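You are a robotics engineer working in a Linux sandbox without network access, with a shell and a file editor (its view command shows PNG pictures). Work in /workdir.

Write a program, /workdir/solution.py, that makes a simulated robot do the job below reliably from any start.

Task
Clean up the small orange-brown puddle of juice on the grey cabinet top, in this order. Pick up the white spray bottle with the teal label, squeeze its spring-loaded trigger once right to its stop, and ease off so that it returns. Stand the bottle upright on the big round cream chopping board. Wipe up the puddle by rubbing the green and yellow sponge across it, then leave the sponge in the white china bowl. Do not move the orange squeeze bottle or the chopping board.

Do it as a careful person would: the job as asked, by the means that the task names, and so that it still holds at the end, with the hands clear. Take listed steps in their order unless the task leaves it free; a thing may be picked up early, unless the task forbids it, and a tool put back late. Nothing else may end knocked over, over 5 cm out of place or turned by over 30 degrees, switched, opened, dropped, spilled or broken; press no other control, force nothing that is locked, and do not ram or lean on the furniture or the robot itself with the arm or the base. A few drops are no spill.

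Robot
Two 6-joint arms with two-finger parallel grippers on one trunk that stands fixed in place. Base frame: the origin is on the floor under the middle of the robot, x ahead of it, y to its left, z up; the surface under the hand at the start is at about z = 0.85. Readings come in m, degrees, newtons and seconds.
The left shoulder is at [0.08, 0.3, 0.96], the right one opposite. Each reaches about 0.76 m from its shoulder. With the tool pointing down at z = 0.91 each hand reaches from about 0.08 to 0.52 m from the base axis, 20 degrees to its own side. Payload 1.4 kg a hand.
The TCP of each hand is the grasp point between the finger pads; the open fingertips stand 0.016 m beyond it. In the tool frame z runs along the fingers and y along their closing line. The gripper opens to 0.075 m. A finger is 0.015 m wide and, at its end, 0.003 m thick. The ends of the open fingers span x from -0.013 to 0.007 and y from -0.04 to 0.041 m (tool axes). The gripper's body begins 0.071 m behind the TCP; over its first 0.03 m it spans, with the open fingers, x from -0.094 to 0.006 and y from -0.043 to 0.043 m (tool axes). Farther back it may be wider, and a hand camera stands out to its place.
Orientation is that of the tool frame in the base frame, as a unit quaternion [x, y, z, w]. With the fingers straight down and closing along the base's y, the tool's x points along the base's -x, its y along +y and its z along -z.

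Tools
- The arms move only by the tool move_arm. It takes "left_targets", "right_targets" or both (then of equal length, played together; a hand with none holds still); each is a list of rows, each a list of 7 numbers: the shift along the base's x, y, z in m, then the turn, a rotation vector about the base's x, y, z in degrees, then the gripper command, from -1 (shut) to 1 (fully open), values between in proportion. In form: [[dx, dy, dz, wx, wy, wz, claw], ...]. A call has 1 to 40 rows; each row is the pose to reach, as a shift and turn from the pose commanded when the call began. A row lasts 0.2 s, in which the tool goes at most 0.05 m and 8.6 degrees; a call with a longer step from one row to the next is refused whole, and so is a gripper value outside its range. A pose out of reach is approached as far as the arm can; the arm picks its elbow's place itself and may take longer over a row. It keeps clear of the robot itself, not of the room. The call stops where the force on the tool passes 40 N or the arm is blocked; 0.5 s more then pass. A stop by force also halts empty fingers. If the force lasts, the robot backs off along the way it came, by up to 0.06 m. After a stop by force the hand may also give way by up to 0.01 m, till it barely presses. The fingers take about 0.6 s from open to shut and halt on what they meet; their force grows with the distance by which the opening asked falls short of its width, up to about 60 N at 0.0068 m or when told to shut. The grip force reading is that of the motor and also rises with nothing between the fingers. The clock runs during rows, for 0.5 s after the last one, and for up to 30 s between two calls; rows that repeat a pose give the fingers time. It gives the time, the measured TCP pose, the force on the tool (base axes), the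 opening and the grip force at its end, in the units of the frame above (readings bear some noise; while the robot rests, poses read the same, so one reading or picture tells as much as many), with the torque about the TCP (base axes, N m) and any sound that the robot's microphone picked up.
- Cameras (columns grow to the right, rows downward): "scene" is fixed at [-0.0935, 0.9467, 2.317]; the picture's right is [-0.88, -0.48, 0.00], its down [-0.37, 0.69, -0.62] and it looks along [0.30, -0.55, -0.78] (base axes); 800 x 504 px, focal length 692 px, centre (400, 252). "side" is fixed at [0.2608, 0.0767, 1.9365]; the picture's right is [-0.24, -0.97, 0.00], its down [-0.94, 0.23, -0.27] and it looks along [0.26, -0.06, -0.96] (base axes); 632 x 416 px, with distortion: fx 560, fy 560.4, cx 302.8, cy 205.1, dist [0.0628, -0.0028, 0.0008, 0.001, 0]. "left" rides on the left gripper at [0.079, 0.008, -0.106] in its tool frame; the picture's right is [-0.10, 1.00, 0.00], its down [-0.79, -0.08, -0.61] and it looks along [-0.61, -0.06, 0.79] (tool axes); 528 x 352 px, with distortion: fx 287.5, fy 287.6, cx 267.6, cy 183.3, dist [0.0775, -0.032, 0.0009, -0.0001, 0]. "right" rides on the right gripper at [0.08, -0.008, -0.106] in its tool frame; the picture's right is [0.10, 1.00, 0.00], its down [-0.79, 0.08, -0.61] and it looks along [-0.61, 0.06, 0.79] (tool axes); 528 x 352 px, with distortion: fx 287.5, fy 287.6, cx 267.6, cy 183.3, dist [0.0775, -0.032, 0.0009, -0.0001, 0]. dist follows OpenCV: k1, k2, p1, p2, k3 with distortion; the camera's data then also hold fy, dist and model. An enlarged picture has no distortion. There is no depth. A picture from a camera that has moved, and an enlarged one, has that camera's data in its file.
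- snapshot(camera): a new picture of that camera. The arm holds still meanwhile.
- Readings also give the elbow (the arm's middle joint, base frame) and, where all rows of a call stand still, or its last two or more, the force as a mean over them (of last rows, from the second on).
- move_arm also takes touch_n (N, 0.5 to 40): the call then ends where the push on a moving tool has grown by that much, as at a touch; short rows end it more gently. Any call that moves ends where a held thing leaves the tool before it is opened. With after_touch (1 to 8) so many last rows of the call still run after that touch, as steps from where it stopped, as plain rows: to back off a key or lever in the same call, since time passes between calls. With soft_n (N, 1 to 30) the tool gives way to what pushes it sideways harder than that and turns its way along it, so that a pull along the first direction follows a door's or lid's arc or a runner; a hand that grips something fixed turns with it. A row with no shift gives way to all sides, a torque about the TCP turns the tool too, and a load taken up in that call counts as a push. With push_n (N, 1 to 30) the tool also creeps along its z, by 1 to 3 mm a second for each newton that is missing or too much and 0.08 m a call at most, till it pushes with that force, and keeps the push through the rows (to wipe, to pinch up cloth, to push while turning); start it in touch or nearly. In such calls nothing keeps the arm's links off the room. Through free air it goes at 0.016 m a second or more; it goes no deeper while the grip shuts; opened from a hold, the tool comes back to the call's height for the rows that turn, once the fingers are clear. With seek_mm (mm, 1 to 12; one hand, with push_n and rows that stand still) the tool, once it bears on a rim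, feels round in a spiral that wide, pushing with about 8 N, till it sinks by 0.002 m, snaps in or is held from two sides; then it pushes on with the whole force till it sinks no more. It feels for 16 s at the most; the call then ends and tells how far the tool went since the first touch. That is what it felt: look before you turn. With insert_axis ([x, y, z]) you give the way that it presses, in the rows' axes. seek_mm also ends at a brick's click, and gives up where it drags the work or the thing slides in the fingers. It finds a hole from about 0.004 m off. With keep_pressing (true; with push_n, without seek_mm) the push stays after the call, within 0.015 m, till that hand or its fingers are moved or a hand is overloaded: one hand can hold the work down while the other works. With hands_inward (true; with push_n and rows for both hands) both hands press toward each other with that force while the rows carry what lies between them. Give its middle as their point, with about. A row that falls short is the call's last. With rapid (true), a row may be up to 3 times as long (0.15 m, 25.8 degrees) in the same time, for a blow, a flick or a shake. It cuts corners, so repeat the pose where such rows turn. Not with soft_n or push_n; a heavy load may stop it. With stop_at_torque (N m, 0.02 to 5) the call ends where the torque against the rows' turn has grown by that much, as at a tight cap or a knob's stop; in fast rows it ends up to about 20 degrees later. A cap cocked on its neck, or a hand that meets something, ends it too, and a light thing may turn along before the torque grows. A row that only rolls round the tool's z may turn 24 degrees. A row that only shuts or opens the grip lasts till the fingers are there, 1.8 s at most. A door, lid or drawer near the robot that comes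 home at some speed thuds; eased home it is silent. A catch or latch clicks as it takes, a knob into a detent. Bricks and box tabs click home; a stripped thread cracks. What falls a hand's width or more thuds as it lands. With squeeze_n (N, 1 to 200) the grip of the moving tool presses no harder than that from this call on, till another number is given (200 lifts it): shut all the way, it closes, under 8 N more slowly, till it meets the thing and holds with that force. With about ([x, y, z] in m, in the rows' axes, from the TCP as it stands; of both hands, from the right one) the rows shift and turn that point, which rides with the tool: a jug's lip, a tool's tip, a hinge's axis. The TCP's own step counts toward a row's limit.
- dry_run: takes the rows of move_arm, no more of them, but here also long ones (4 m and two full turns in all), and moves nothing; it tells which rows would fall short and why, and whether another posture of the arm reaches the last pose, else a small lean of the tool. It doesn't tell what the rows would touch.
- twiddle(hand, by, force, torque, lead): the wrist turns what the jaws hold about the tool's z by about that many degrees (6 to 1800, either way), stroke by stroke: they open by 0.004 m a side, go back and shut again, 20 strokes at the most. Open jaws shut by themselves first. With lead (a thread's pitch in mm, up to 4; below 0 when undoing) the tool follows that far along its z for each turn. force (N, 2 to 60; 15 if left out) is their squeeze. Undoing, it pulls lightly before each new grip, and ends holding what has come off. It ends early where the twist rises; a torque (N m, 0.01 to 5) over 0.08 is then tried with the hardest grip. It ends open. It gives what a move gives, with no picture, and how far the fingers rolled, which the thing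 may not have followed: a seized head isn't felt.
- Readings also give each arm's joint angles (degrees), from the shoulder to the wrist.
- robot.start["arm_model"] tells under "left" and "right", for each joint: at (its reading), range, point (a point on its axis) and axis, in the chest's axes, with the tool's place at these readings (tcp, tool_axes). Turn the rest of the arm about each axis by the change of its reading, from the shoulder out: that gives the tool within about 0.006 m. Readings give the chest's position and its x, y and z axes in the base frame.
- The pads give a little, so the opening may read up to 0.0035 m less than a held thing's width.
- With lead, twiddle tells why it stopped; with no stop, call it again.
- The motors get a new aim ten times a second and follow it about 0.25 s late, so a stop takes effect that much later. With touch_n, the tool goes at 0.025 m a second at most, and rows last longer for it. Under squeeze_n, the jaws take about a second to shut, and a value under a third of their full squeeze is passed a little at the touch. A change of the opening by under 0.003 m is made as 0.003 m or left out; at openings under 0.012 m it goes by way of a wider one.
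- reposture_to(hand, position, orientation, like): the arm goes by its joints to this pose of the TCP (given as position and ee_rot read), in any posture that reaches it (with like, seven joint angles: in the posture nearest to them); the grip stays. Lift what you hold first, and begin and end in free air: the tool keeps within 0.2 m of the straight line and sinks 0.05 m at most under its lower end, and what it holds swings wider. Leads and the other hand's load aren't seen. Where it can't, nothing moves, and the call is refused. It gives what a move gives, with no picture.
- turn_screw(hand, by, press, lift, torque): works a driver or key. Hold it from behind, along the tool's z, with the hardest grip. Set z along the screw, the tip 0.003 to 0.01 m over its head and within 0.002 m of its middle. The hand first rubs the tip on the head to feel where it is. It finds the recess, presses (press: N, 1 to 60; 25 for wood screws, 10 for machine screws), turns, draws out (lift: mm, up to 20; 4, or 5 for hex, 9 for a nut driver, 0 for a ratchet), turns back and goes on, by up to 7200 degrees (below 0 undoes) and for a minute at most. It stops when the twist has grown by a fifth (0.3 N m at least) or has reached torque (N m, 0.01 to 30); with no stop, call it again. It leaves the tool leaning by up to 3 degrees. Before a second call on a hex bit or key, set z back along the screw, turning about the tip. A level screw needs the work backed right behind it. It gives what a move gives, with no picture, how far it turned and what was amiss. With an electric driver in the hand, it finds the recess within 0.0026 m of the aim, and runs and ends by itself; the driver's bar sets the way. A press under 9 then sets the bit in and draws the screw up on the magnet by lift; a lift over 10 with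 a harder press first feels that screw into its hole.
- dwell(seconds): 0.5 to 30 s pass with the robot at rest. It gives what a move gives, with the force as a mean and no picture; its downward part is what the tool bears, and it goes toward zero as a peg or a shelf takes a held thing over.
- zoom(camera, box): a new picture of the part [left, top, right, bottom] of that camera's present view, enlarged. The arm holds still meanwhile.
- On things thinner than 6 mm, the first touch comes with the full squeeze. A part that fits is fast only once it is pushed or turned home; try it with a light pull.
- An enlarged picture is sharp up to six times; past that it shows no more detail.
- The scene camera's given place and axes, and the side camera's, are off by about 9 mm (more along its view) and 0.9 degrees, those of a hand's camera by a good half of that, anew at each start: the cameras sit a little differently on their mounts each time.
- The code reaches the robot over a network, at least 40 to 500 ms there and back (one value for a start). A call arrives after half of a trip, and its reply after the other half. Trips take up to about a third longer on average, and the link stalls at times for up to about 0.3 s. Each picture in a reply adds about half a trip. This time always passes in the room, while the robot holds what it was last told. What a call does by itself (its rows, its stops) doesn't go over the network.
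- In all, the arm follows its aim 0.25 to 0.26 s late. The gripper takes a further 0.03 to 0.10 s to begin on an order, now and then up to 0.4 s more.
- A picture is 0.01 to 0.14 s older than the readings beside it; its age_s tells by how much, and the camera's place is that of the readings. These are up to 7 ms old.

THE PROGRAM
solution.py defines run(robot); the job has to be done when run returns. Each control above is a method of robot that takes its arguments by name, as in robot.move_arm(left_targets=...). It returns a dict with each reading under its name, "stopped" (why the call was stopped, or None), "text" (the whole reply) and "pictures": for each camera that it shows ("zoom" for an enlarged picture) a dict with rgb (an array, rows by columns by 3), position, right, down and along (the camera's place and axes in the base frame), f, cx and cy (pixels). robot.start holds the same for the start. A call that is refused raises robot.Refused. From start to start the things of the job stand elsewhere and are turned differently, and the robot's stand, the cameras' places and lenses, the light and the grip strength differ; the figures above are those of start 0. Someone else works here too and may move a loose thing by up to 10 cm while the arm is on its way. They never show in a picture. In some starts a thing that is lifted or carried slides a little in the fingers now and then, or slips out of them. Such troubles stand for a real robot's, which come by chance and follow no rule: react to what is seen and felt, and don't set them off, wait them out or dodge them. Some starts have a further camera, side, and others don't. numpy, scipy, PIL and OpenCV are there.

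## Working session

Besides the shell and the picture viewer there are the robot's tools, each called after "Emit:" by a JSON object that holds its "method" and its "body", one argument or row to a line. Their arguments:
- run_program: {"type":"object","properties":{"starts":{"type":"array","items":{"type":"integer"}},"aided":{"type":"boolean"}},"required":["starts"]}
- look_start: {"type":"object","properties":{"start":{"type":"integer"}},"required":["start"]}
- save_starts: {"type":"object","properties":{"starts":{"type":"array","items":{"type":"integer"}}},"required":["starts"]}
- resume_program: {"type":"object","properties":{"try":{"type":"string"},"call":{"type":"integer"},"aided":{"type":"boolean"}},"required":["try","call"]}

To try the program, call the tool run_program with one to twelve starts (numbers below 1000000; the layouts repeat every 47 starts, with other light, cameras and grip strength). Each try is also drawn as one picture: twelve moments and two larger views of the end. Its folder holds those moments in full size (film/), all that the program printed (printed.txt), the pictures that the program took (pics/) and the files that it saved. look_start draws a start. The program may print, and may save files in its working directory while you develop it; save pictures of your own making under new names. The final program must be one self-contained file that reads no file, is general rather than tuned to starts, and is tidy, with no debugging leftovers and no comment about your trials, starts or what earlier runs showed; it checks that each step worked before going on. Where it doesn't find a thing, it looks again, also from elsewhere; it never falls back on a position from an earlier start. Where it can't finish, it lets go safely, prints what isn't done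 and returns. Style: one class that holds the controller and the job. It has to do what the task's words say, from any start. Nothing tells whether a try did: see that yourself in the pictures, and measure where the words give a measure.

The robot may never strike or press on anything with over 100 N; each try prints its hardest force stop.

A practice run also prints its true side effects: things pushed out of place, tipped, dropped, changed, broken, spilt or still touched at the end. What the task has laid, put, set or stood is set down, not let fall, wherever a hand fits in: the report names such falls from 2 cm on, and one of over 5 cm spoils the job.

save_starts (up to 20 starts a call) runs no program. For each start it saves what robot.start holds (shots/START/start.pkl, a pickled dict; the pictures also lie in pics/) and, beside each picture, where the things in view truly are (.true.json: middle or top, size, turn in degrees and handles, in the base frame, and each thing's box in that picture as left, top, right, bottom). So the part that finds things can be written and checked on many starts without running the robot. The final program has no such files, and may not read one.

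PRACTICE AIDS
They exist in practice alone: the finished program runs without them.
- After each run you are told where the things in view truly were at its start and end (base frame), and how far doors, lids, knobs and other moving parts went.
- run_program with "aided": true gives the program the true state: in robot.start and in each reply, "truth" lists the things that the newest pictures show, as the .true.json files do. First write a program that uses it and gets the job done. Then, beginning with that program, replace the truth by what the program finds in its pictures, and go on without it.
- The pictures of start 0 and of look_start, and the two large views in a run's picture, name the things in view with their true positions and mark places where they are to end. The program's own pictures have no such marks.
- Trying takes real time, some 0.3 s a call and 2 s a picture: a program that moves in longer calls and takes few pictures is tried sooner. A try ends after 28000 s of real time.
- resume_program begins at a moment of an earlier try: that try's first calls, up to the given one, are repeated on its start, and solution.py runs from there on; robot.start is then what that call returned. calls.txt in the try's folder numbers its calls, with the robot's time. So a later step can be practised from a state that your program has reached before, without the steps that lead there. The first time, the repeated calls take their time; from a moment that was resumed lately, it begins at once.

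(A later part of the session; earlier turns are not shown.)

```bash
cd /workdir && cat src/a_head.py && cat src/b_arm.py
```

```text
"""Squeeze a spray bottle, stand it on a board, wipe up a puddle and put the sponge in a bowl.

Lengths are in metres, angles in degrees and forces in newtons. A pose is a 4 x 4 matrix; most
helpers also take stacks of them. The fixed cameras give the layout, and every grasp is then
guided by the camera on that hand.
"""
import re
from itertools import chain, product

import cv2
import numpy as np
from numpy.linalg import inv, norm
from scipy.ndimage import map_coordinates
from scipy.spatial import ConvexHull
from scipy.spatial.transform import Rotation

X, Y, Z = range(3)
HANDS = ("left", "right")
OTHER = {"left": "right", "right": "left"}
TOP = 0.85                                  # height of the cabinet top
AREA = ((0.37, 0.90), (-0.50, 0.50))        # the part of it in front of the robot
OPEN = 0.075                                # widest opening of a gripper
BOARD_RADIUS, BOARD_HEIGHT = 0.178, 0.016
BOWL_RADIUS, BOWL_HEIGHT = 0.079, 0.056


# ---------------------------------------------------------------- poses

def shift(x=0.0, y=0.0, z=0.0):
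    offset = np.stack(np.broadcast_arrays(x, y, z), axis=-1)
    pose = np.tile(np.eye(4), offset.shape[:-1] + (1, 1))
    pose[..., :3, 3] = offset
    return pose


def turn(axis, degrees):
    angle, a, b = np.radians(degrees), (axis + 1) % 3, (axis + 2) % 3
    pose = np.tile(np.eye(4), np.shape(angle) + (1, 1))
    pose[..., a, a] = pose[..., b, b] = np.cos(angle)
    pose[..., b, a], pose[..., a, b] = np.sin(angle), -np.sin(angle)
    return pose


def pose_from(position, rotation):
    pose = shift(*np.transpose(position))
    pose[..., :3, :3] = rotation.as_matrix()
    return pose


def pointing(heading, pitch, lean=0.0):
    """Tool orientation that faces `heading`, dips by `pitch` and leans sideways by `lean`."""
    return turn(Z, heading) @ turn(X, lean) @ turn(Y, 90.0 + pitch)


def place_of(pose):
    return pose[..., :3, 3]


def rotation_of(pose):
    return Rotation.from_matrix(pose[..., :3, :3])


def heading_of(pose):
    return np.degrees(np.arctan2(pose[..., 1, 0], pose[..., 0, 0]))


def tilt_of(pose):
    return np.degrees(np.arccos(np.clip(pose[..., 2, 2], -1, 1)))


def carry(pose, points):
    """Points given in the frame of `pose`, expressed in the outer frame."""
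    origin = place_of(pose) if np.ndim(points) == 1 else place_of(pose)[..., None, :]
    return points @ np.swapaxes(pose[..., :3, :3], -1, -2) + origin


def apart(a, b):
    """Distance and angle between poses."""
    cosine = ((a[..., :3, :3] * b[..., :3, :3]).sum(axis=(-1, -2)) - 1) / 2
    return norm(place_of(a) - place_of(b), axis=-1), np.degrees(np.arccos(np.clip(cosine, -1, 1)))


def between(a, b, step, angle_step):
    """Poses on the straight way from a to b, without a."""
    distance, angle = apart(a, b)
    count = int(max(1, np.ceil(distance / step), np.ceil(angle / angle_step)))
    share = np.arange(1, count + 1)[:, None] / count
    swing = (rotation_of(b) * rotation_of(a).inv()).as_rotvec()
    return pose_from(place_of(a) + share * (place_of(b) - place_of(a)),
                     Rotation.from_rotvec(share * swing) * rotation_of(a))


def combinations(*ranges):
    """One flat array for each range; together they list every combination of values."""
    return [grid.ravel() for grid in np.meshgrid(*ranges, indexing="ij")]


def cheapest(cost, count=None):
    """Indices of the lowest finite costs, in rising order."""
    return np.argsort(cost)[:np.isfinite(cost).sum()][:count]


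def ramp(value, low, high):
    return np.clip((value - low) / (high - low), 0, 1)


# ---------------------------------------------------------------- the arms

# Joints: swing, shoulder, elbow, wrist pitch, wrist yaw, wrist roll.
BASES = {"left": np.array([0.06, 0.3, 0.96]), "right": np.array([0.06, -0.3, 0.96])}
UPPER_ARM, FOREARM, WRIST, TOOL = 0.264, np.array([-0.06, 0.0, 0.245]), 0.074, np.array([0.044, 0.0, 0.1663])
LOWEST = np.array([-100.0, -86.0, 25.0, -87.0, -87.0, -116.0])
HIGHEST = np.array([100.0, 116.0, 172.0, 87.0, 87.0, 116.0])
STIFFNESS = np.radians([80.0, 80.0, 80.0, 10.0, 10.0, 10.0])    # N m for each degree of deflection
FRICTION = np.array([0.2, 0.6, 0.55, 0.4, 0.25, 0.25])          # degrees by which a joint trails

# Spheres (x, y, z, radius) that cover the upper arm, forearm, wrist and gripper, each in its frame.
LINK_SPHERES = [
    [(0, 0, z, 0.04) for z in (0.07, 0.12, 0.17, 0.22)],
    [(0, 0, 0, 0.045), (-0.035, 0, 0.03, 0.04)] + [(-0.06, 0, z, 0.032) for z in (0.07, 0.11, 0.15, 0.2)],
    [(0, 0, 0, 0.04), (-0.045, 0, 0.03, 0.035), (-0.057, 0, 0.074, 0.038)],
    [(-0.044, 0, z, 0.033) for z in (-0.11, -0.14, -0.17)]
    + [(x, y, -0.08, 0.019) for x in (-0.01, -0.044, -0.078) for y in (-0.04, 0, 0.04)]
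    + [(x, 0, -0.12, 0.014) for x in (0.0, 0.025, 0.05)] + [(0.085, 0, -0.118, 0.025)]]
FROM_WRIST = slice(len(LINK_SPHERES[0]) + len(LINK_SPHERES[1]), None)
FINGER_SPHERES = [(0, 0.002, 0.01, 0.007), (-0.001, 0.004, -0.006, 0.008), (-0.018, 0.004, -0.006, 0.008),
                  (-0.003, 0.006, -0.027, 0.01), (-0.036, 0.006, -0.027, 0.01),
                  (-0.005, 0.008, -0.05, 0.012), (-0.032, 0.008, -0.05, 0.012), (-0.06, 0.008, -0.05, 0.012)]


def link_poses(hand, joints):
    swing, shoulder, elbow, pitch, yaw, roll = np.moveaxis(joints, -1, 0)
    upper = shift(*BASES[hand]) @ turn(Z, swing) @ shift(0.02) @ turn(Y, shoulder)
    fore = upper @ shift(z=UPPER_ARM) @ turn(Y, elbow)
    wrist = fore @ shift(*FOREARM) @ turn(Y, pitch)
    return upper, fore, wrist, wrist @ shift(z=WRIST) @ turn(X, yaw) @ turn(Z, roll) @ shift(*TOOL)


def tool_pose(hand, joints):
    return link_poses(hand, joints)[-1]


def joints_for(hand, tool):
    """Joint angles for tool poses; out of reach, the elbow comes out beyond its limit."""
    x, y, z = np.moveaxis(carry(tool, -TOOL) - BASES[hand], -1, 0)
    swing = np.arctan2(y, x)
    local = turn(Z, -np.degrees(swing)) @ tool
    pitch = np.arctan2(local[..., 0, 2], local[..., 2, 2]) % (2 * np.pi)
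    out, up = np.hypot(x, y) - 0.02 - WRIST * np.sin(pitch), z - WRIST * np.cos(pitch)
    fore = norm(FOREARM)
    bend = np.arccos(np.clip((out ** 2 + up ** 2 - UPPER_ARM ** 2 - fore ** 2) / (2 * UPPER_ARM * fore), -1, 1))
    shoulder = np.arctan2(out, up) - np.arctan2(fore * np.sin(bend), UPPER_ARM + fore * np.cos(bend))
    elbow = bend - np.arctan2(FOREARM[0], FOREARM[2])
    yaw, roll = -np.arcsin(np.clip(local[..., 1, 2], -1, 1)), np.arctan2(local[..., 1, 0], local[..., 1, 1])
    return np.degrees(np.stack([swing, shoulder, elbow, pitch - shoulder - elbow, yaw, roll], axis=-1))


def sag(hand, joints, load):
    """Extra command with which the soft joints bear a downward force at the TCP."""
    nudged = tool_pose(hand, joints[..., None, :] + 0.01 * np.eye(6))[..., 2, 3]
    lever = (nudged - tool_pose(hand, joints)[..., None, 2, 3]) / np.radians(0.01)
    return lever * np.asarray(load)[..., None] / STIFFNESS


def slack(joints):
    """Degrees left to the nearest joint limit."""
    return np.minimum(joints - LOWEST, HIGHEST - joints).min(axis=-1)


def within_limits(joints, give):
    """Postures kept to the limits, the elbow's widened by `give`; a stretched arm is drawn in along its line."""
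    over = np.maximum(LOWEST[2] - give - joints[..., 2:3], 0)
    return np.clip(joints + over * (0, -0.49, 1, -0.51, 0, 0), LOWEST - (0, 0, give, 0, 0, 0), HIGHEST)


def strain(joints):
    """Cost of a posture: it grows near the joint limits and as the arm stretches."""
    cost = ramp(slack(joints), 12, 0) ** 2 + ramp(joints[..., 2], 60, 25) ** 2
    return np.where(slack(joints) < 0, np.inf, cost)


def arm_spheres(hand, joints, opening=OPEN, held=()):
    """Centres and radii of the spheres that cover an arm and what it holds."""
    fingers = [(x, side * (opening / 2 + y), z, r) for x, y, z, r in FINGER_SPHERES for side in (-1, 1)]
    groups = [np.array(group) for group in LINK_SPHERES[:3] + [LINK_SPHERES[3] + fingers + list(held)]]
    centres = [carry(pose, group[:, :3]) for pose, group in zip(link_poses(hand, joints), groups)]
    return np.concatenate(centres, axis=-2), np.vstack(groups)[:, 3]


def solid_distance(solid, points):
    """Signed distance to a solid (pose, half sizes, radius of its upright edges)."""
    pose, half, corner = solid
    x, y, z = np.moveaxis(np.abs((points - place_of(pose)) @ pose[:3, :3]) - half, -1, 0)

    def joined(a, b):
        return np.sqrt(np.maximum(a, 0) ** 2 + np.maximum(b, 0) ** 2) + np.minimum(np.maximum(a, b), 0)

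    return joined(joined(x + corner, y + corner) - corner, z)


def sphere_gap(first, second):
    """Smallest gap between two sets of spheres."""
    (a, a_radii), (b, b_radii) = first, second
    squares = (a ** 2).sum(-1)[..., None] + (b ** 2).sum(-1)[..., None, :] - 2 * a @ np.swapaxes(b, -1, -2)
    return (np.sqrt(np.maximum(squares, 0)) - a_radii[:, None] - b_radii).min(axis=(-1, -2))


def block(low, high):
    low, high = np.array(low), np.array(high)
    return shift(*(low + high) / 2), (high - low) / 2, 0.0
```

```bash
cd /workdir && cat src/c_vision.py
```

```text
# ---------------------------------------------------------------- shapes of the things

def circle(radius, count):
    angle = np.linspace(0, 2 * np.pi, count, endpoint=False)
    return radius * np.column_stack([np.cos(angle), np.sin(angle)])


def lathe(*rings, sides=24, power=1.0):
    """Vertices of a convex solid from rings (z, half length[, half width])."""
    unit = np.sign(circle(1, sides)) * np.abs(circle(1, sides)) ** power
    return np.vstack([np.column_stack([unit * (r[1], r[-1]), np.full(sides, r[0])]) for r in rings])


def disc(middle, radius):
    """Points spread evenly over a level disc."""
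    return middle + lathe(*((0.0, radius * np.sqrt(share)) for share in (0.1, 0.3, 0.5, 0.7, 0.9)))


def slab(profile, half_width):
    """Vertices of a convex solid from its outline (x, z)."""
    return np.array([(x, y, z) for x, z in profile for y in (-half_width, half_width)])


def pad(half_length, half_width, half_height, corner):
    """Vertices of a box with rounded upright edges."""
    post = lathe((-half_height, corner), (half_height, corner), sides=12)
    return np.vstack([post + (a * (half_length - corner), b * (half_width - corner), 0)
                      for a, b in product((-1, 1), repeat=2)])


def finger(side, opening, length, margin=0.0):
    """Vertices of the end of one wedge-shaped finger in the tool frame."""
    return np.array([(x, side * (opening / 2 + y), 0.016 + margin - back) for back in (0.0, length)
                     for x in (0.006 + margin, -0.006 - back - margin)
                     for y in (-margin, 0.003 + 0.24 * back + margin)])


# Each shape lists convex parts with their colours, the colour whose outline is fitted, the point
# by which it is placed in a picture, the size of a pixel and the headings for a search, the poses
# in which it rests on a surface and spheres (x, y, z, radius) that cover it.
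BOTTLE, SPONGE, SAUCE, BOWL, BOARD = "spray bottle", "sponge", "squeeze bottle", "bowl", "board"
SHAPES = {
    BOARD: dict(
        colour="cream", anchor=np.array([0, 0, BOARD_HEIGHT]), grain=0.005, headings=[0], rests=[shift()],
        spheres=[],
        parts=[("cream", lathe((0.010, BOARD_RADIUS), (BOARD_HEIGHT, BOARD_RADIUS), sides=48))]),
    BOTTLE: dict(
        colour="teal", anchor=np.array([0, 0, 0.22]), grain=0.002, headings=range(0, 360, 15), rests=[shift()],
        spheres=[(x, 0, z, 0.031) for x in (-0.023, 0.023) for z in (0.03, 0.07, 0.11)]
        + [(0, 0, 0.155, 0.028), (0, 0, 0.2, 0.018), (0, 0, 0.226, 0.016)]
        + [(0.04, 0, 0.218, 0.012), (-0.028, 0, 0.24, 0.012)]
        + [(x, 0, 0.254, 0.016) for x in (-0.022, 0.0, 0.022, 0.043)],
        parts=[("", lathe((0.0, 0.052, 0.029), (0.112, 0.052, 0.029), power=0.7)),
               ("white", lathe((0.112, 0.052, 0.029), (0.135, 0.044, 0.025), (0.185, 0.014, 0.0135))),
               ("white", lathe((0.185, 0.013), (0.212, 0.013))),
               ("teal", lathe((0.212, 0.016), (0.229, 0.016))),
               ("teal", lathe((0.229, 0.0105), (0.241, 0.0105))),
               ("white", slab([(-0.018, 0.240), (0.011, 0.241), (0.011, 0.268), (-0.020, 0.267)], 0.012)),
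               ("white", slab([(0.011, 0.241), (0.044, 0.251), (0.044, 0.268), (0.011, 0.268)], 0.012)),
               ("white", slab([(-0.018, 0.240), (-0.020, 0.267), (-0.029, 0.262), (-0.038, 0.235),
                               (-0.034, 0.231)], 0.012)),
               ("teal", slab([(0.045, 0.252), (0.058, 0.252), (0.058, 0.266), (0.045, 0.266)], 0.008)),
               ("teal", slab([(0.031, 0.247), (0.039, 0.250), (0.0445, 0.224), (0.037, 0.224)], 0.0065)),
               ("teal", slab([(0.037, 0.224), (0.0445, 0.224), (0.042, 0.204), (0.037, 0.204)], 0.0065))]),
    SAUCE: dict(
        colour="orange", anchor=np.array([0, 0, 0.09]), grain=0.003, headings=[0], rests=[shift()],
        spheres=[(0, 0, z, 0.029) for z in np.linspace(0.028, 0.153, 6)] + [(0, 0, 0.2, 0.012)],
        parts=[("orange", lathe((0.003, 0.026), (0.150, 0.026), (0.176, 0.022))),
               ("orange", lathe((0.176, 0.008), (0.211, 0.003)))]),
    SPONGE: dict(
        colour="sponge", anchor=np.zeros(3), grain=0.003, headings=range(0, 180, 15), rests=[shift(z=0.016)],
        spheres=[(x, y, 0, 0.018) for x in (-0.031, 0, 0.031) for y in (-0.015, 0.015)],
        parts=[("sponge", pad(0.046, 0.031, 0.015, 0.007))]),
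    BOWL: dict(
        colour="pale", anchor=np.array([0, 0, BOWL_HEIGHT]), grain=0.004, headings=[0], rests=[shift()],
        spheres=[(x, y, 0.044, 0.013) for x, y in circle(0.07, 20)]
        + [(x, y, 0.012, 0.018) for x, y in circle(0.04, 6)],
        parts=[("pale", lathe((0.051, BOWL_RADIUS), (BOWL_HEIGHT, BOWL_RADIUS), sides=32))]),
}

# Two edges of an open finger, as its camera sees them: (x, y, z) in the tool frame.
FINGER_EDGES = [
    [(-0.0048, 0.0375, 0.0144), (-0.0162, 0.0375, 0.0024), (-0.0235, 0.0375, -0.0076), (-0.0313, 0.0375, -0.0196)],
    [(0.006, 0.0395, 0.0144), (0.006, 0.0434, -0.0076), (0.006, 0.0475, -0.0196), (0.006, 0.0545, -0.0356)]]


def levelled(shape, pose, level):
    """The nearest pose in which a thing rests on a surface at this height."""
    rest = max(shape["rests"], key=lambda candidate: candidate[2, :3] @ pose[2, :3])
    offset, anchor = carry(rest, shape["anchor"]), carry(pose, shape["anchor"])
    return shift(*anchor[:2], level) @ turn(Z, heading_of(pose @ inv(rest))) @ shift(*-offset[:2]) @ rest


def spheres_of(name, pose):
    spheres = np.reshape(SHAPES[name]["spheres"], (-1, 4))
    return np.column_stack([carry(pose, spheres[:, :3]), spheres[:, 3]])


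# ---------------------------------------------------------------- pictures

def make_view(picture, correction):
    """A picture without lens distortion, with its pinhole camera moved by the pose `correction`."""
    rgb, f = np.ascontiguousarray(picture["rgb"]), float(picture["f"])
    centre = np.array([picture["cx"], picture["cy"]]) - 0.5
    if picture.get("dist") is not None:
        lens = np.array([[f, 0, centre[0]], [0, picture.get("fy", f), centre[1]], [0, 0, 1]])
        square = np.array([[f, 0, centre[0]], [0, f, centre[1]], [0, 0, 1]])
        maps = cv2.initUndistortRectifyMap(lens, np.asarray(picture["dist"], float), None, square,
                                           rgb.shape[1::-1], cv2.CV_32FC1)
        rgb = cv2.remap(rgb, *maps, cv2.INTER_LINEAR, borderMode=cv2.BORDER_REPLICATE)
    axes = np.array([picture["right"], picture["down"], picture["along"]], float) @ correction[:3, :3].T
    return dict(rgb=rgb, f=f, centre=centre, place=carry(correction, np.array(picture["position"], float)),
                axes=axes, grey=np.full(3, 140.0), arms=[], screens=np.zeros((0, 4)), covers=[], maps={})


def depth(view, points):
    return (points - view["place"]) @ view["axes"][2]


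def project(view, points):
    local = (points - view["place"]) @ view["axes"].T
    return view["centre"] + view["f"] * local[..., :2] / np.maximum(local[..., 2:], 0.01)


def sight(view, pixels):
    """Directions through pixels, scaled to unit depth."""
    return (pixels - view["centre"]) / view["f"] @ view["axes"][:2] + view["axes"][2]


def on_level(view, pixels, height):
    rays = sight(view, pixels)
    return view["place"] + rays * (height - view["place"][2]) / np.minimum(rays[..., 2:], -1e-3)


def in_picture(view, pixels, border=0):
    return np.all((pixels >= border) & (pixels <= np.array(view["rgb"].shape[1::-1]) - 1 - border), axis=-1)


def sample(image, pixels, order=1):
    return map_coordinates(image, [pixels[..., 1], pixels[..., 0]], order=order, mode="nearest")


def surface_grid(xs, ys, step):
    x, y = np.meshgrid(np.arange(*xs, step), np.arange(*ys, step), indexing="ij")
    return np.stack([x, y, np.full_like(x, TOP)], axis=-1)


def top_colour(view):
    """The colour in which this camera sees the grey top: the commonest dull colour there."""
    pixels = project(view, surface_grid((0.53, 0.72), (-0.30, -0.03), 0.003)).reshape(-1, 2)
    pixels = pixels[in_picture(view, pixels)].astype(int)
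    colours = cv2.blur(view["rgb"], (3, 3))[pixels[:, 1], pixels[:, 0]].astype(float)
    colours = colours[(np.ptp(colours, axis=1) < 0.3 * colours.max(axis=1)) & (colours.mean(axis=1) > 70)]
    if len(colours) < 1000:
        return view["grey"]
    level = np.log(colours.mean(axis=1))
    near = np.abs(level - np.percentile(level, np.arange(15, 56, 3))[:, None]) < 0.07
    return colours[near[near.sum(axis=1).argmax()]].mean(axis=0)


def colour_cast(view, neutral):
    """The tint that the picture gives to pixels of colourless things."""
    colours = view["rgb"][neutral] + 1.0
    colours = colours[colours.mean(axis=1) >= np.median(colours.mean(axis=1))]
    return np.median(colours / colours.mean(axis=1, keepdims=True), axis=0)


def colour_map(view, colour):
    """How well each pixel matches a named colour, from 0 to 1."""
    if colour not in view["maps"]:
        balanced = cv2.GaussianBlur((view["rgb"] / view["grey"]).astype(np.float32), (0, 0), 0.7)
        hue, saturation, value = cv2.split(cv2.cvtColor(balanced, cv2.COLOR_RGB2HSV))
        vivid = saturation * value / (value + 0.06)
        warmth = (balanced[..., 0] - balanced[..., 2]) / (value + 0.06)

        def hues(a, b, c, d):
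            return ramp(hue, a, b) * ramp(hue, d, c)

        view["maps"][colour] = {
            "teal": lambda: hues(150, 163, 200, 212) * ramp(vivid, 0.1, 0.34),
            "white": lambda: ramp(value, 0.55, 0.9) * ramp(vivid, 0.3, 0.18),
            "sponge": lambda: np.maximum(hues(34, 40, 100, 110) * ramp(vivid, 0.2, 0.45),
                                         hues(70, 90, 158, 170) * ramp(vivid, 0.055, 0.19)),
            "orange": lambda: hues(8, 14, 36, 42) * ramp(vivid, 0.5, 0.7),
            "juice": lambda: hues(8, 16, 38, 44) * ramp(vivid, 0.06, 0.36) * ramp(value, 0.4, 0.6),
            "grey": lambda: ramp(value, 0.4, 0.6) * ramp(value, 1.5, 1.25) * ramp(vivid, 0.16, 0.08),
            "pale": lambda: ramp(value, 0.75, 1.45) * ramp(vivid, 0.3, 0.15),
            "cream": lambda: ramp(value, 0.85, 1.45) * ramp(warmth, -0.02, 0.08),
        }[colour]().astype(np.float32)
    return view["maps"][colour]


def fill_hull(image, pixels, value):
    corners = np.round(np.clip(pixels, -4000, 4000) * 8).astype(np.int32)
    cv2.fillConvexPoly(image, cv2.convexHull(corners), int(value), shift=3)


def hidden_map(view, distance):
    """Pixels in which things at this depth are covered by the robot or by other things."""
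    hidden = np.zeros(view["rgb"].shape[:2], np.uint8)
    centres, radii = view["screens"][:, :3], view["screens"][:, 3]
    for pixel, z, radius in zip(project(view, centres), depth(view, centres), radii):
        if 3 * radius < z < distance and np.abs(pixel).max() < 1e4:
            cv2.circle(hidden, (int(pixel[0]), int(pixel[1])), int(view["f"] * radius / z), 1, -1)
    for solid in view["covers"]:
        fill_hull(hidden, project(view, solid), 1)
    return hidden


def hidden_share(view, middle, radius):
    """How much of a level disc is covered or lies outside the picture."""
    pixels = project(view, disc(middle, radius))
    return np.mean((sample(hidden_map(view, depth(view, middle)), pixels, 0) > 0) | ~in_picture(view, pixels))


def paint(view, parts, pose, size, corner=0.0, scale=1.0):
    """Picture that holds the number (from 1) of the foremost part in each pixel."""
    image = np.zeros(size, np.uint8)
    solids = [carry(pose, points) for _, points in parts]
    for index in np.argsort([-norm(solid.mean(axis=0) - view["place"]) for solid in solids]):
        fill_hull(image, (project(view, solids[index]) - corner) * scale, index + 1)
    return image


def slide(view, shape, poses, reach):
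    """Slide the shape, drawn in each pose, over the picture; gives (score, pose, anchor pixel).

    All poses share the place of the anchor. The score is 1 for a perfect match.
    """
    anchor = carry(poses[0], shape["anchor"])
    middle, distance = project(view, anchor), depth(view, anchor)
    if distance < 0.05:
        return []
    colours = np.array([""] + [colour for colour, _ in shape["parts"]])
    extent = max(norm(points - shape["anchor"], axis=1).max()
                 for colour, points in shape["parts"] if colour == shape["colour"])
    half, play = int(1.25 * extent / shape["grain"]) + 5, int(reach / shape["grain"])
    scale = distance / view["f"] / shape["grain"]
    steps = np.arange(-half - play, half + play + 1) / scale
    pixels = middle + np.stack(np.meshgrid(steps, steps), axis=-1)
    seen = in_picture(view, pixels).astype(np.float32)
    main = sample(colour_map(view, shape["colour"]), pixels) * seen
    if main.sum() < 20:
        return []
    seen *= 1 - sample(hidden_map(view, distance), pixels, 0)
    white = sample(colour_map(view, "white"), pixels)

    def mean_under(image, mask):
        mask = mask.astype(np.float32)
        known = cv2.matchTemplate(seen, mask, cv2.TM_CCORR)
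        return cv2.matchTemplate(image * seen, mask, cv2.TM_CCORR) / (0.9 * known + 0.1 * mask.sum() + 1)

    found = []
    for pose in poses:
        drawn = paint(view, shape["parts"], pose, (2 * half + 1,) * 2, middle - half / scale, scale)
        inside = (colours == shape["colour"])[drawn].astype(np.uint8)
        around = cv2.dilate(inside, np.ones((9, 9), np.uint8)) - inside
        score = mean_under(main, inside) + mean_under(1 - main, around) - 1
        if "white" in colours and not view["covers"]:
            score -= 0.5 * mean_under(1 - white, (colours == "white")[drawn])
        row, column = np.unravel_index(score.argmax(), score.shape)
        found.append((float(score[row, column]), pose, middle + (np.array([column, row]) - play) / scale))
    return found


def outline(view, shape, pose):
    """Points (in the shape's frame) on the visible border of its colour, and their normals in the picture."""
    points, normals, owners = [], [], []
    spacing = max(1.5, 0.6 * shape["grain"] * view["f"] / depth(view, carry(pose, shape["anchor"])))
    for index, (_, vertices) in enumerate(shape["parts"]):
        pixels = np.clip(project(view, carry(pose, vertices)), -2000, 2000)
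        hull = cv2.convexHull(pixels.astype(np.float32), returnPoints=False)[:, 0]
        following = np.roll(hull, -1)
        edges = pixels[following] - pixels[hull]
        lengths = norm(edges, axis=1) + 1e-9
        ends = np.cumsum(lengths)
        along = np.arange(spacing / 2, ends[-1], spacing)
        edge = np.searchsorted(ends, along)
        share = ((ends[edge] - along) / lengths[edge])[:, None]
        points.append(share * vertices[hull[edge]] + (1 - share) * vertices[following[edge]])
        normals.append(edges[edge][:, ::-1] * (1, -1) / lengths[edge, None])
        owners.append(np.full(len(edge), index + 1))
    points, normals, owners = np.vstack(points), np.vstack(normals), np.concatenate(owners)
    pixels = project(view, carry(pose, points))
    drawn = paint(view, shape["parts"], pose, view["rgb"].shape[:2])
    same = np.array([False] + [colour == shape["colour"] for colour, _ in shape["parts"]])
    keep = (in_picture(view, pixels, 10) & (sample(drawn, pixels - 1.5 * normals, 0) == owners)
            & (same[sample(drawn, pixels + 2.5 * normals, 0)] != same[owners]))
    return points[keep], np.where(same[owners, None], normals, -normals)[keep]


def edge_offsets(image, pixels, normals, reach, unit):
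    """How far along each normal the image drops most steeply, and how clear that edge is."""
    offsets = np.linspace(-1, 1, 33) * (reach + 0.5) * unit
    profile = sample(image, pixels[:, None] + offsets[:, None] * normals[:, None])
    span = max(1, round(0.4 * unit / (offsets[1] - offsets[0])))
    offsets = offsets[span:-span]
    drop = np.maximum(profile[:, :-2 * span] - profile[:, 2 * span:], 0)
    peak = (drop * (1 - 0.4 * np.abs(offsets) / offsets[-1])).argmax(axis=1)
    mass = drop ** 2 * (np.abs(np.arange(len(offsets)) - peak[:, None]) <= 2 * span)
    return mass @ offsets / (mass.sum(axis=1) + 1e-9), ramp(drop.max(axis=1), 0.06, 0.3)


def fit_outline(view, shape, pose, spread):
    """Pull the shape's outline onto the colour edges; gives the share that fits and the pose.

    `spread` tells how far the pose may be off: along x, y, z, then about them.
    """
    image, anchor = colour_map(view, shape["colour"]), shape["anchor"]
    spread = np.r_[spread[:3], np.radians(spread[3:])]
    hidden = hidden_map(view, depth(view, carry(pose, anchor)))
    total, agreed = np.zeros(6), 0.0
    for reach in (4, 3, 2, 1.5, 1, 1, 0.75):
        middle = carry(pose, anchor)
        if depth(view, middle) < 0.05:
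            return 0.0, pose
        unit = max(2.0, shape["grain"] * view["f"] / depth(view, middle))
        points, normals = outline(view, shape, pose)
        points = carry(pose, points)
        pixels = project(view, points)
        free = sample(hidden, pixels, 0) == 0
        points, normals, pixels = points[free], normals[free], pixels[free]
        if len(points) < 12:
            return 0.0, pose
        miss, strength = edge_offsets(image, pixels, normals, reach, unit)
        weight = strength / (1 + (miss / (0.4 * reach * unit)) ** 2) ** 2 / (0.6 * unit) ** 2
        moves = list(np.eye(3)) + [np.cross(axis, points - middle) for axis in np.eye(3)]
        slope = np.column_stack([((project(view, points + 1e-5 * move) - pixels) * normals).sum(axis=1) / 1e-5
                                 for move in moves])
        change = np.linalg.solve(slope.T * weight @ slope + np.diag(spread ** -2.0),
                                 slope.T @ (weight * miss) - total / spread ** 2)
        total += change
        pose = pose_from(middle + change[:3], Rotation.from_rotvec(change[3:])) @ shift(*-middle) @ pose
        agreed = float(np.mean((strength > 0.3) & (np.abs(miss) < 0.5 * unit)))
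    return agreed, pose


def best_fit(view, shape, guesses, spread):
    """(score, pose) of the guess that matches the picture best once its outline is fitted."""
    best = 0.0, None
    for guess in guesses:
        agreed, pose = fit_outline(view, shape, guess, spread)
        for score, _, _ in slide(view, shape, [pose], 0.0):
            if (score + agreed) / 2 > best[0]:
                best = (score + agreed) / 2, pose
    return best


def search(view, shape, level, near=None):
    """Best (score, pose) of a thing that rests at this height, anywhere or near a point."""
    spots = surface_grid(*AREA, 0.14).reshape(-1, 3) + (0.07, 0.01, 0) if near is None else [near]
    matches = []
    for rest, spot in product(shape["rests"], spots):
        offset = carry(rest, shape["anchor"])
        anchor = np.r_[spot[:2], level + offset[2]]
        poses = shift(*anchor) @ turn(Z, np.array(shape["headings"])) @ shift(*-offset) @ rest
        for score, pose, pixel in slide(view, shape, poses, 0.1 if near is None else 0.03):
            place = on_level(view, pixel, anchor[2])
            if all(low < value < high for value, (low, high) in zip(place, AREA)):
                matches.append((score, shift(*place - anchor) @ pose))
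    guesses = []
    for _, guess in sorted(matches, key=lambda match: -match[0])[:40]:
        if not any(np.all(np.less(apart(guess, other), (0.02, 25))) for other in guesses):
            guesses.append(guess)
    score, pose = best_fit(view, shape, guesses[:5], [0.02, 0.02, 0.006, 0.5, 0.5, 20])
    if pose is None:
        return score, pose
    pixel, pose = project(view, carry(pose, shape["anchor"])), levelled(shape, pose, level)
    anchor = carry(pose, shape["anchor"])
    return score, shift(*on_level(view, pixel, anchor[2]) - anchor) @ pose


def track(view, shape, pose, reach):
    """Best (score, pose) of a thing that is close to the camera and within `reach` of a pose."""
    anchor, guesses = carry(pose, shape["anchor"]), []
    ray = (anchor - view["place"]) / norm(anchor - view["place"])
    for step in np.array([0.0, -0.6, 0.6]) * reach:
        for _, _, pixel in slide(view, shape, [shift(*step * ray) @ pose], reach):
            place = view["place"] + sight(view, pixel) * depth(view, anchor + step * ray)
            guesses.append(shift(*place - anchor) @ pose)
    return best_fit(view, shape, guesses, [0.02, 0.02, 0.02, 2, 2, 4])


def finger_shift(view):
    """Best (score, shift) that lays the open fingers on the edges in a view, given in the tool frame."""
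    ends = np.array([pair for edge in FINGER_EDGES for pair in zip(edge, edge[1:])])
    ends = np.vstack([ends, ends * (1, -1, 1)])
    points = np.linspace(ends[:, 0], ends[:, 1], 10, endpoint=False)
    along = np.diff(project(view, ends), axis=1)[:, 0]
    along /= norm(along, axis=1, keepdims=True)
    best = np.zeros(3)
    for step, count, blur in ((0.0012, 13, 1.8), (0.0003, 7, 1.0)):
        grid = np.column_stack(combinations(*[np.arange(-count, count + 1)] * 3))
        shifts = best + grid * (step, step, 2 * step) @ view["axes"]
        down, right = np.gradient(np.log(cv2.GaussianBlur(view["rgb"].mean(axis=2), (0, 0), blur) + 20))
        pixels, steepness = project(view, points + shifts[:, None, None]), np.hypot(down, right) + 0.04
        across = sample(right / steepness, pixels) * along[:, 1] - sample(down / steepness, pixels) * along[:, 0]
        scores = (across ** 2).mean(axis=(1, 2))
        best = shifts[scores.argmax()]
    return scores.max(), best


def juice_on_top(view, grid):
    """Strength of the juice colour at points of the top, and which of them are in sight."""
    pixels = project(view, grid)
    seen = in_picture(view, pixels) & (sample(hidden_map(view, np.inf), pixels, 0) == 0)
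    return sample(colour_map(view, "juice"), pixels) * seen, seen


def find_puddle(view, board):
    """Best (score, points) of a roundish patch of juice with the grey top around it."""
    grid = surface_grid(*AREA, 0.003)
    juice, seen = juice_on_top(view, grid)
    seen &= norm(grid - place_of(board), axis=-1) > BOARD_RADIUS + 0.005
    grey = sample(colour_map(view, "grey"), project(view, grid)) * seen
    wet = cv2.morphologyEx(((juice > 0.4) & seen).astype(np.uint8), cv2.MORPH_CLOSE, np.ones((3, 3), np.uint8))
    count, labels, stats, _ = cv2.connectedComponentsWithStats(wet)
    best = 0.0, None
    for label in range(1, count):
        if not 60 < stats[label, cv2.CC_STAT_AREA] < 1500:
            continue
        patch = (labels == label).astype(np.uint8)
        ring = cv2.dilate(patch, np.ones((11, 11), np.uint8)) > cv2.dilate(patch, np.ones((5, 5), np.uint8))
        narrow, wide = np.sqrt(np.abs(np.linalg.eigvalsh(np.cov(grid[patch > 0][:, :2].T))))
        score = grey[ring].mean() * ramp(narrow / wide, 0.1, 0.5) * ramp(patch.sum(), 0, 150)
        if score > best[0]:
            best = float(score), grid[patch > 0]
    return best
```

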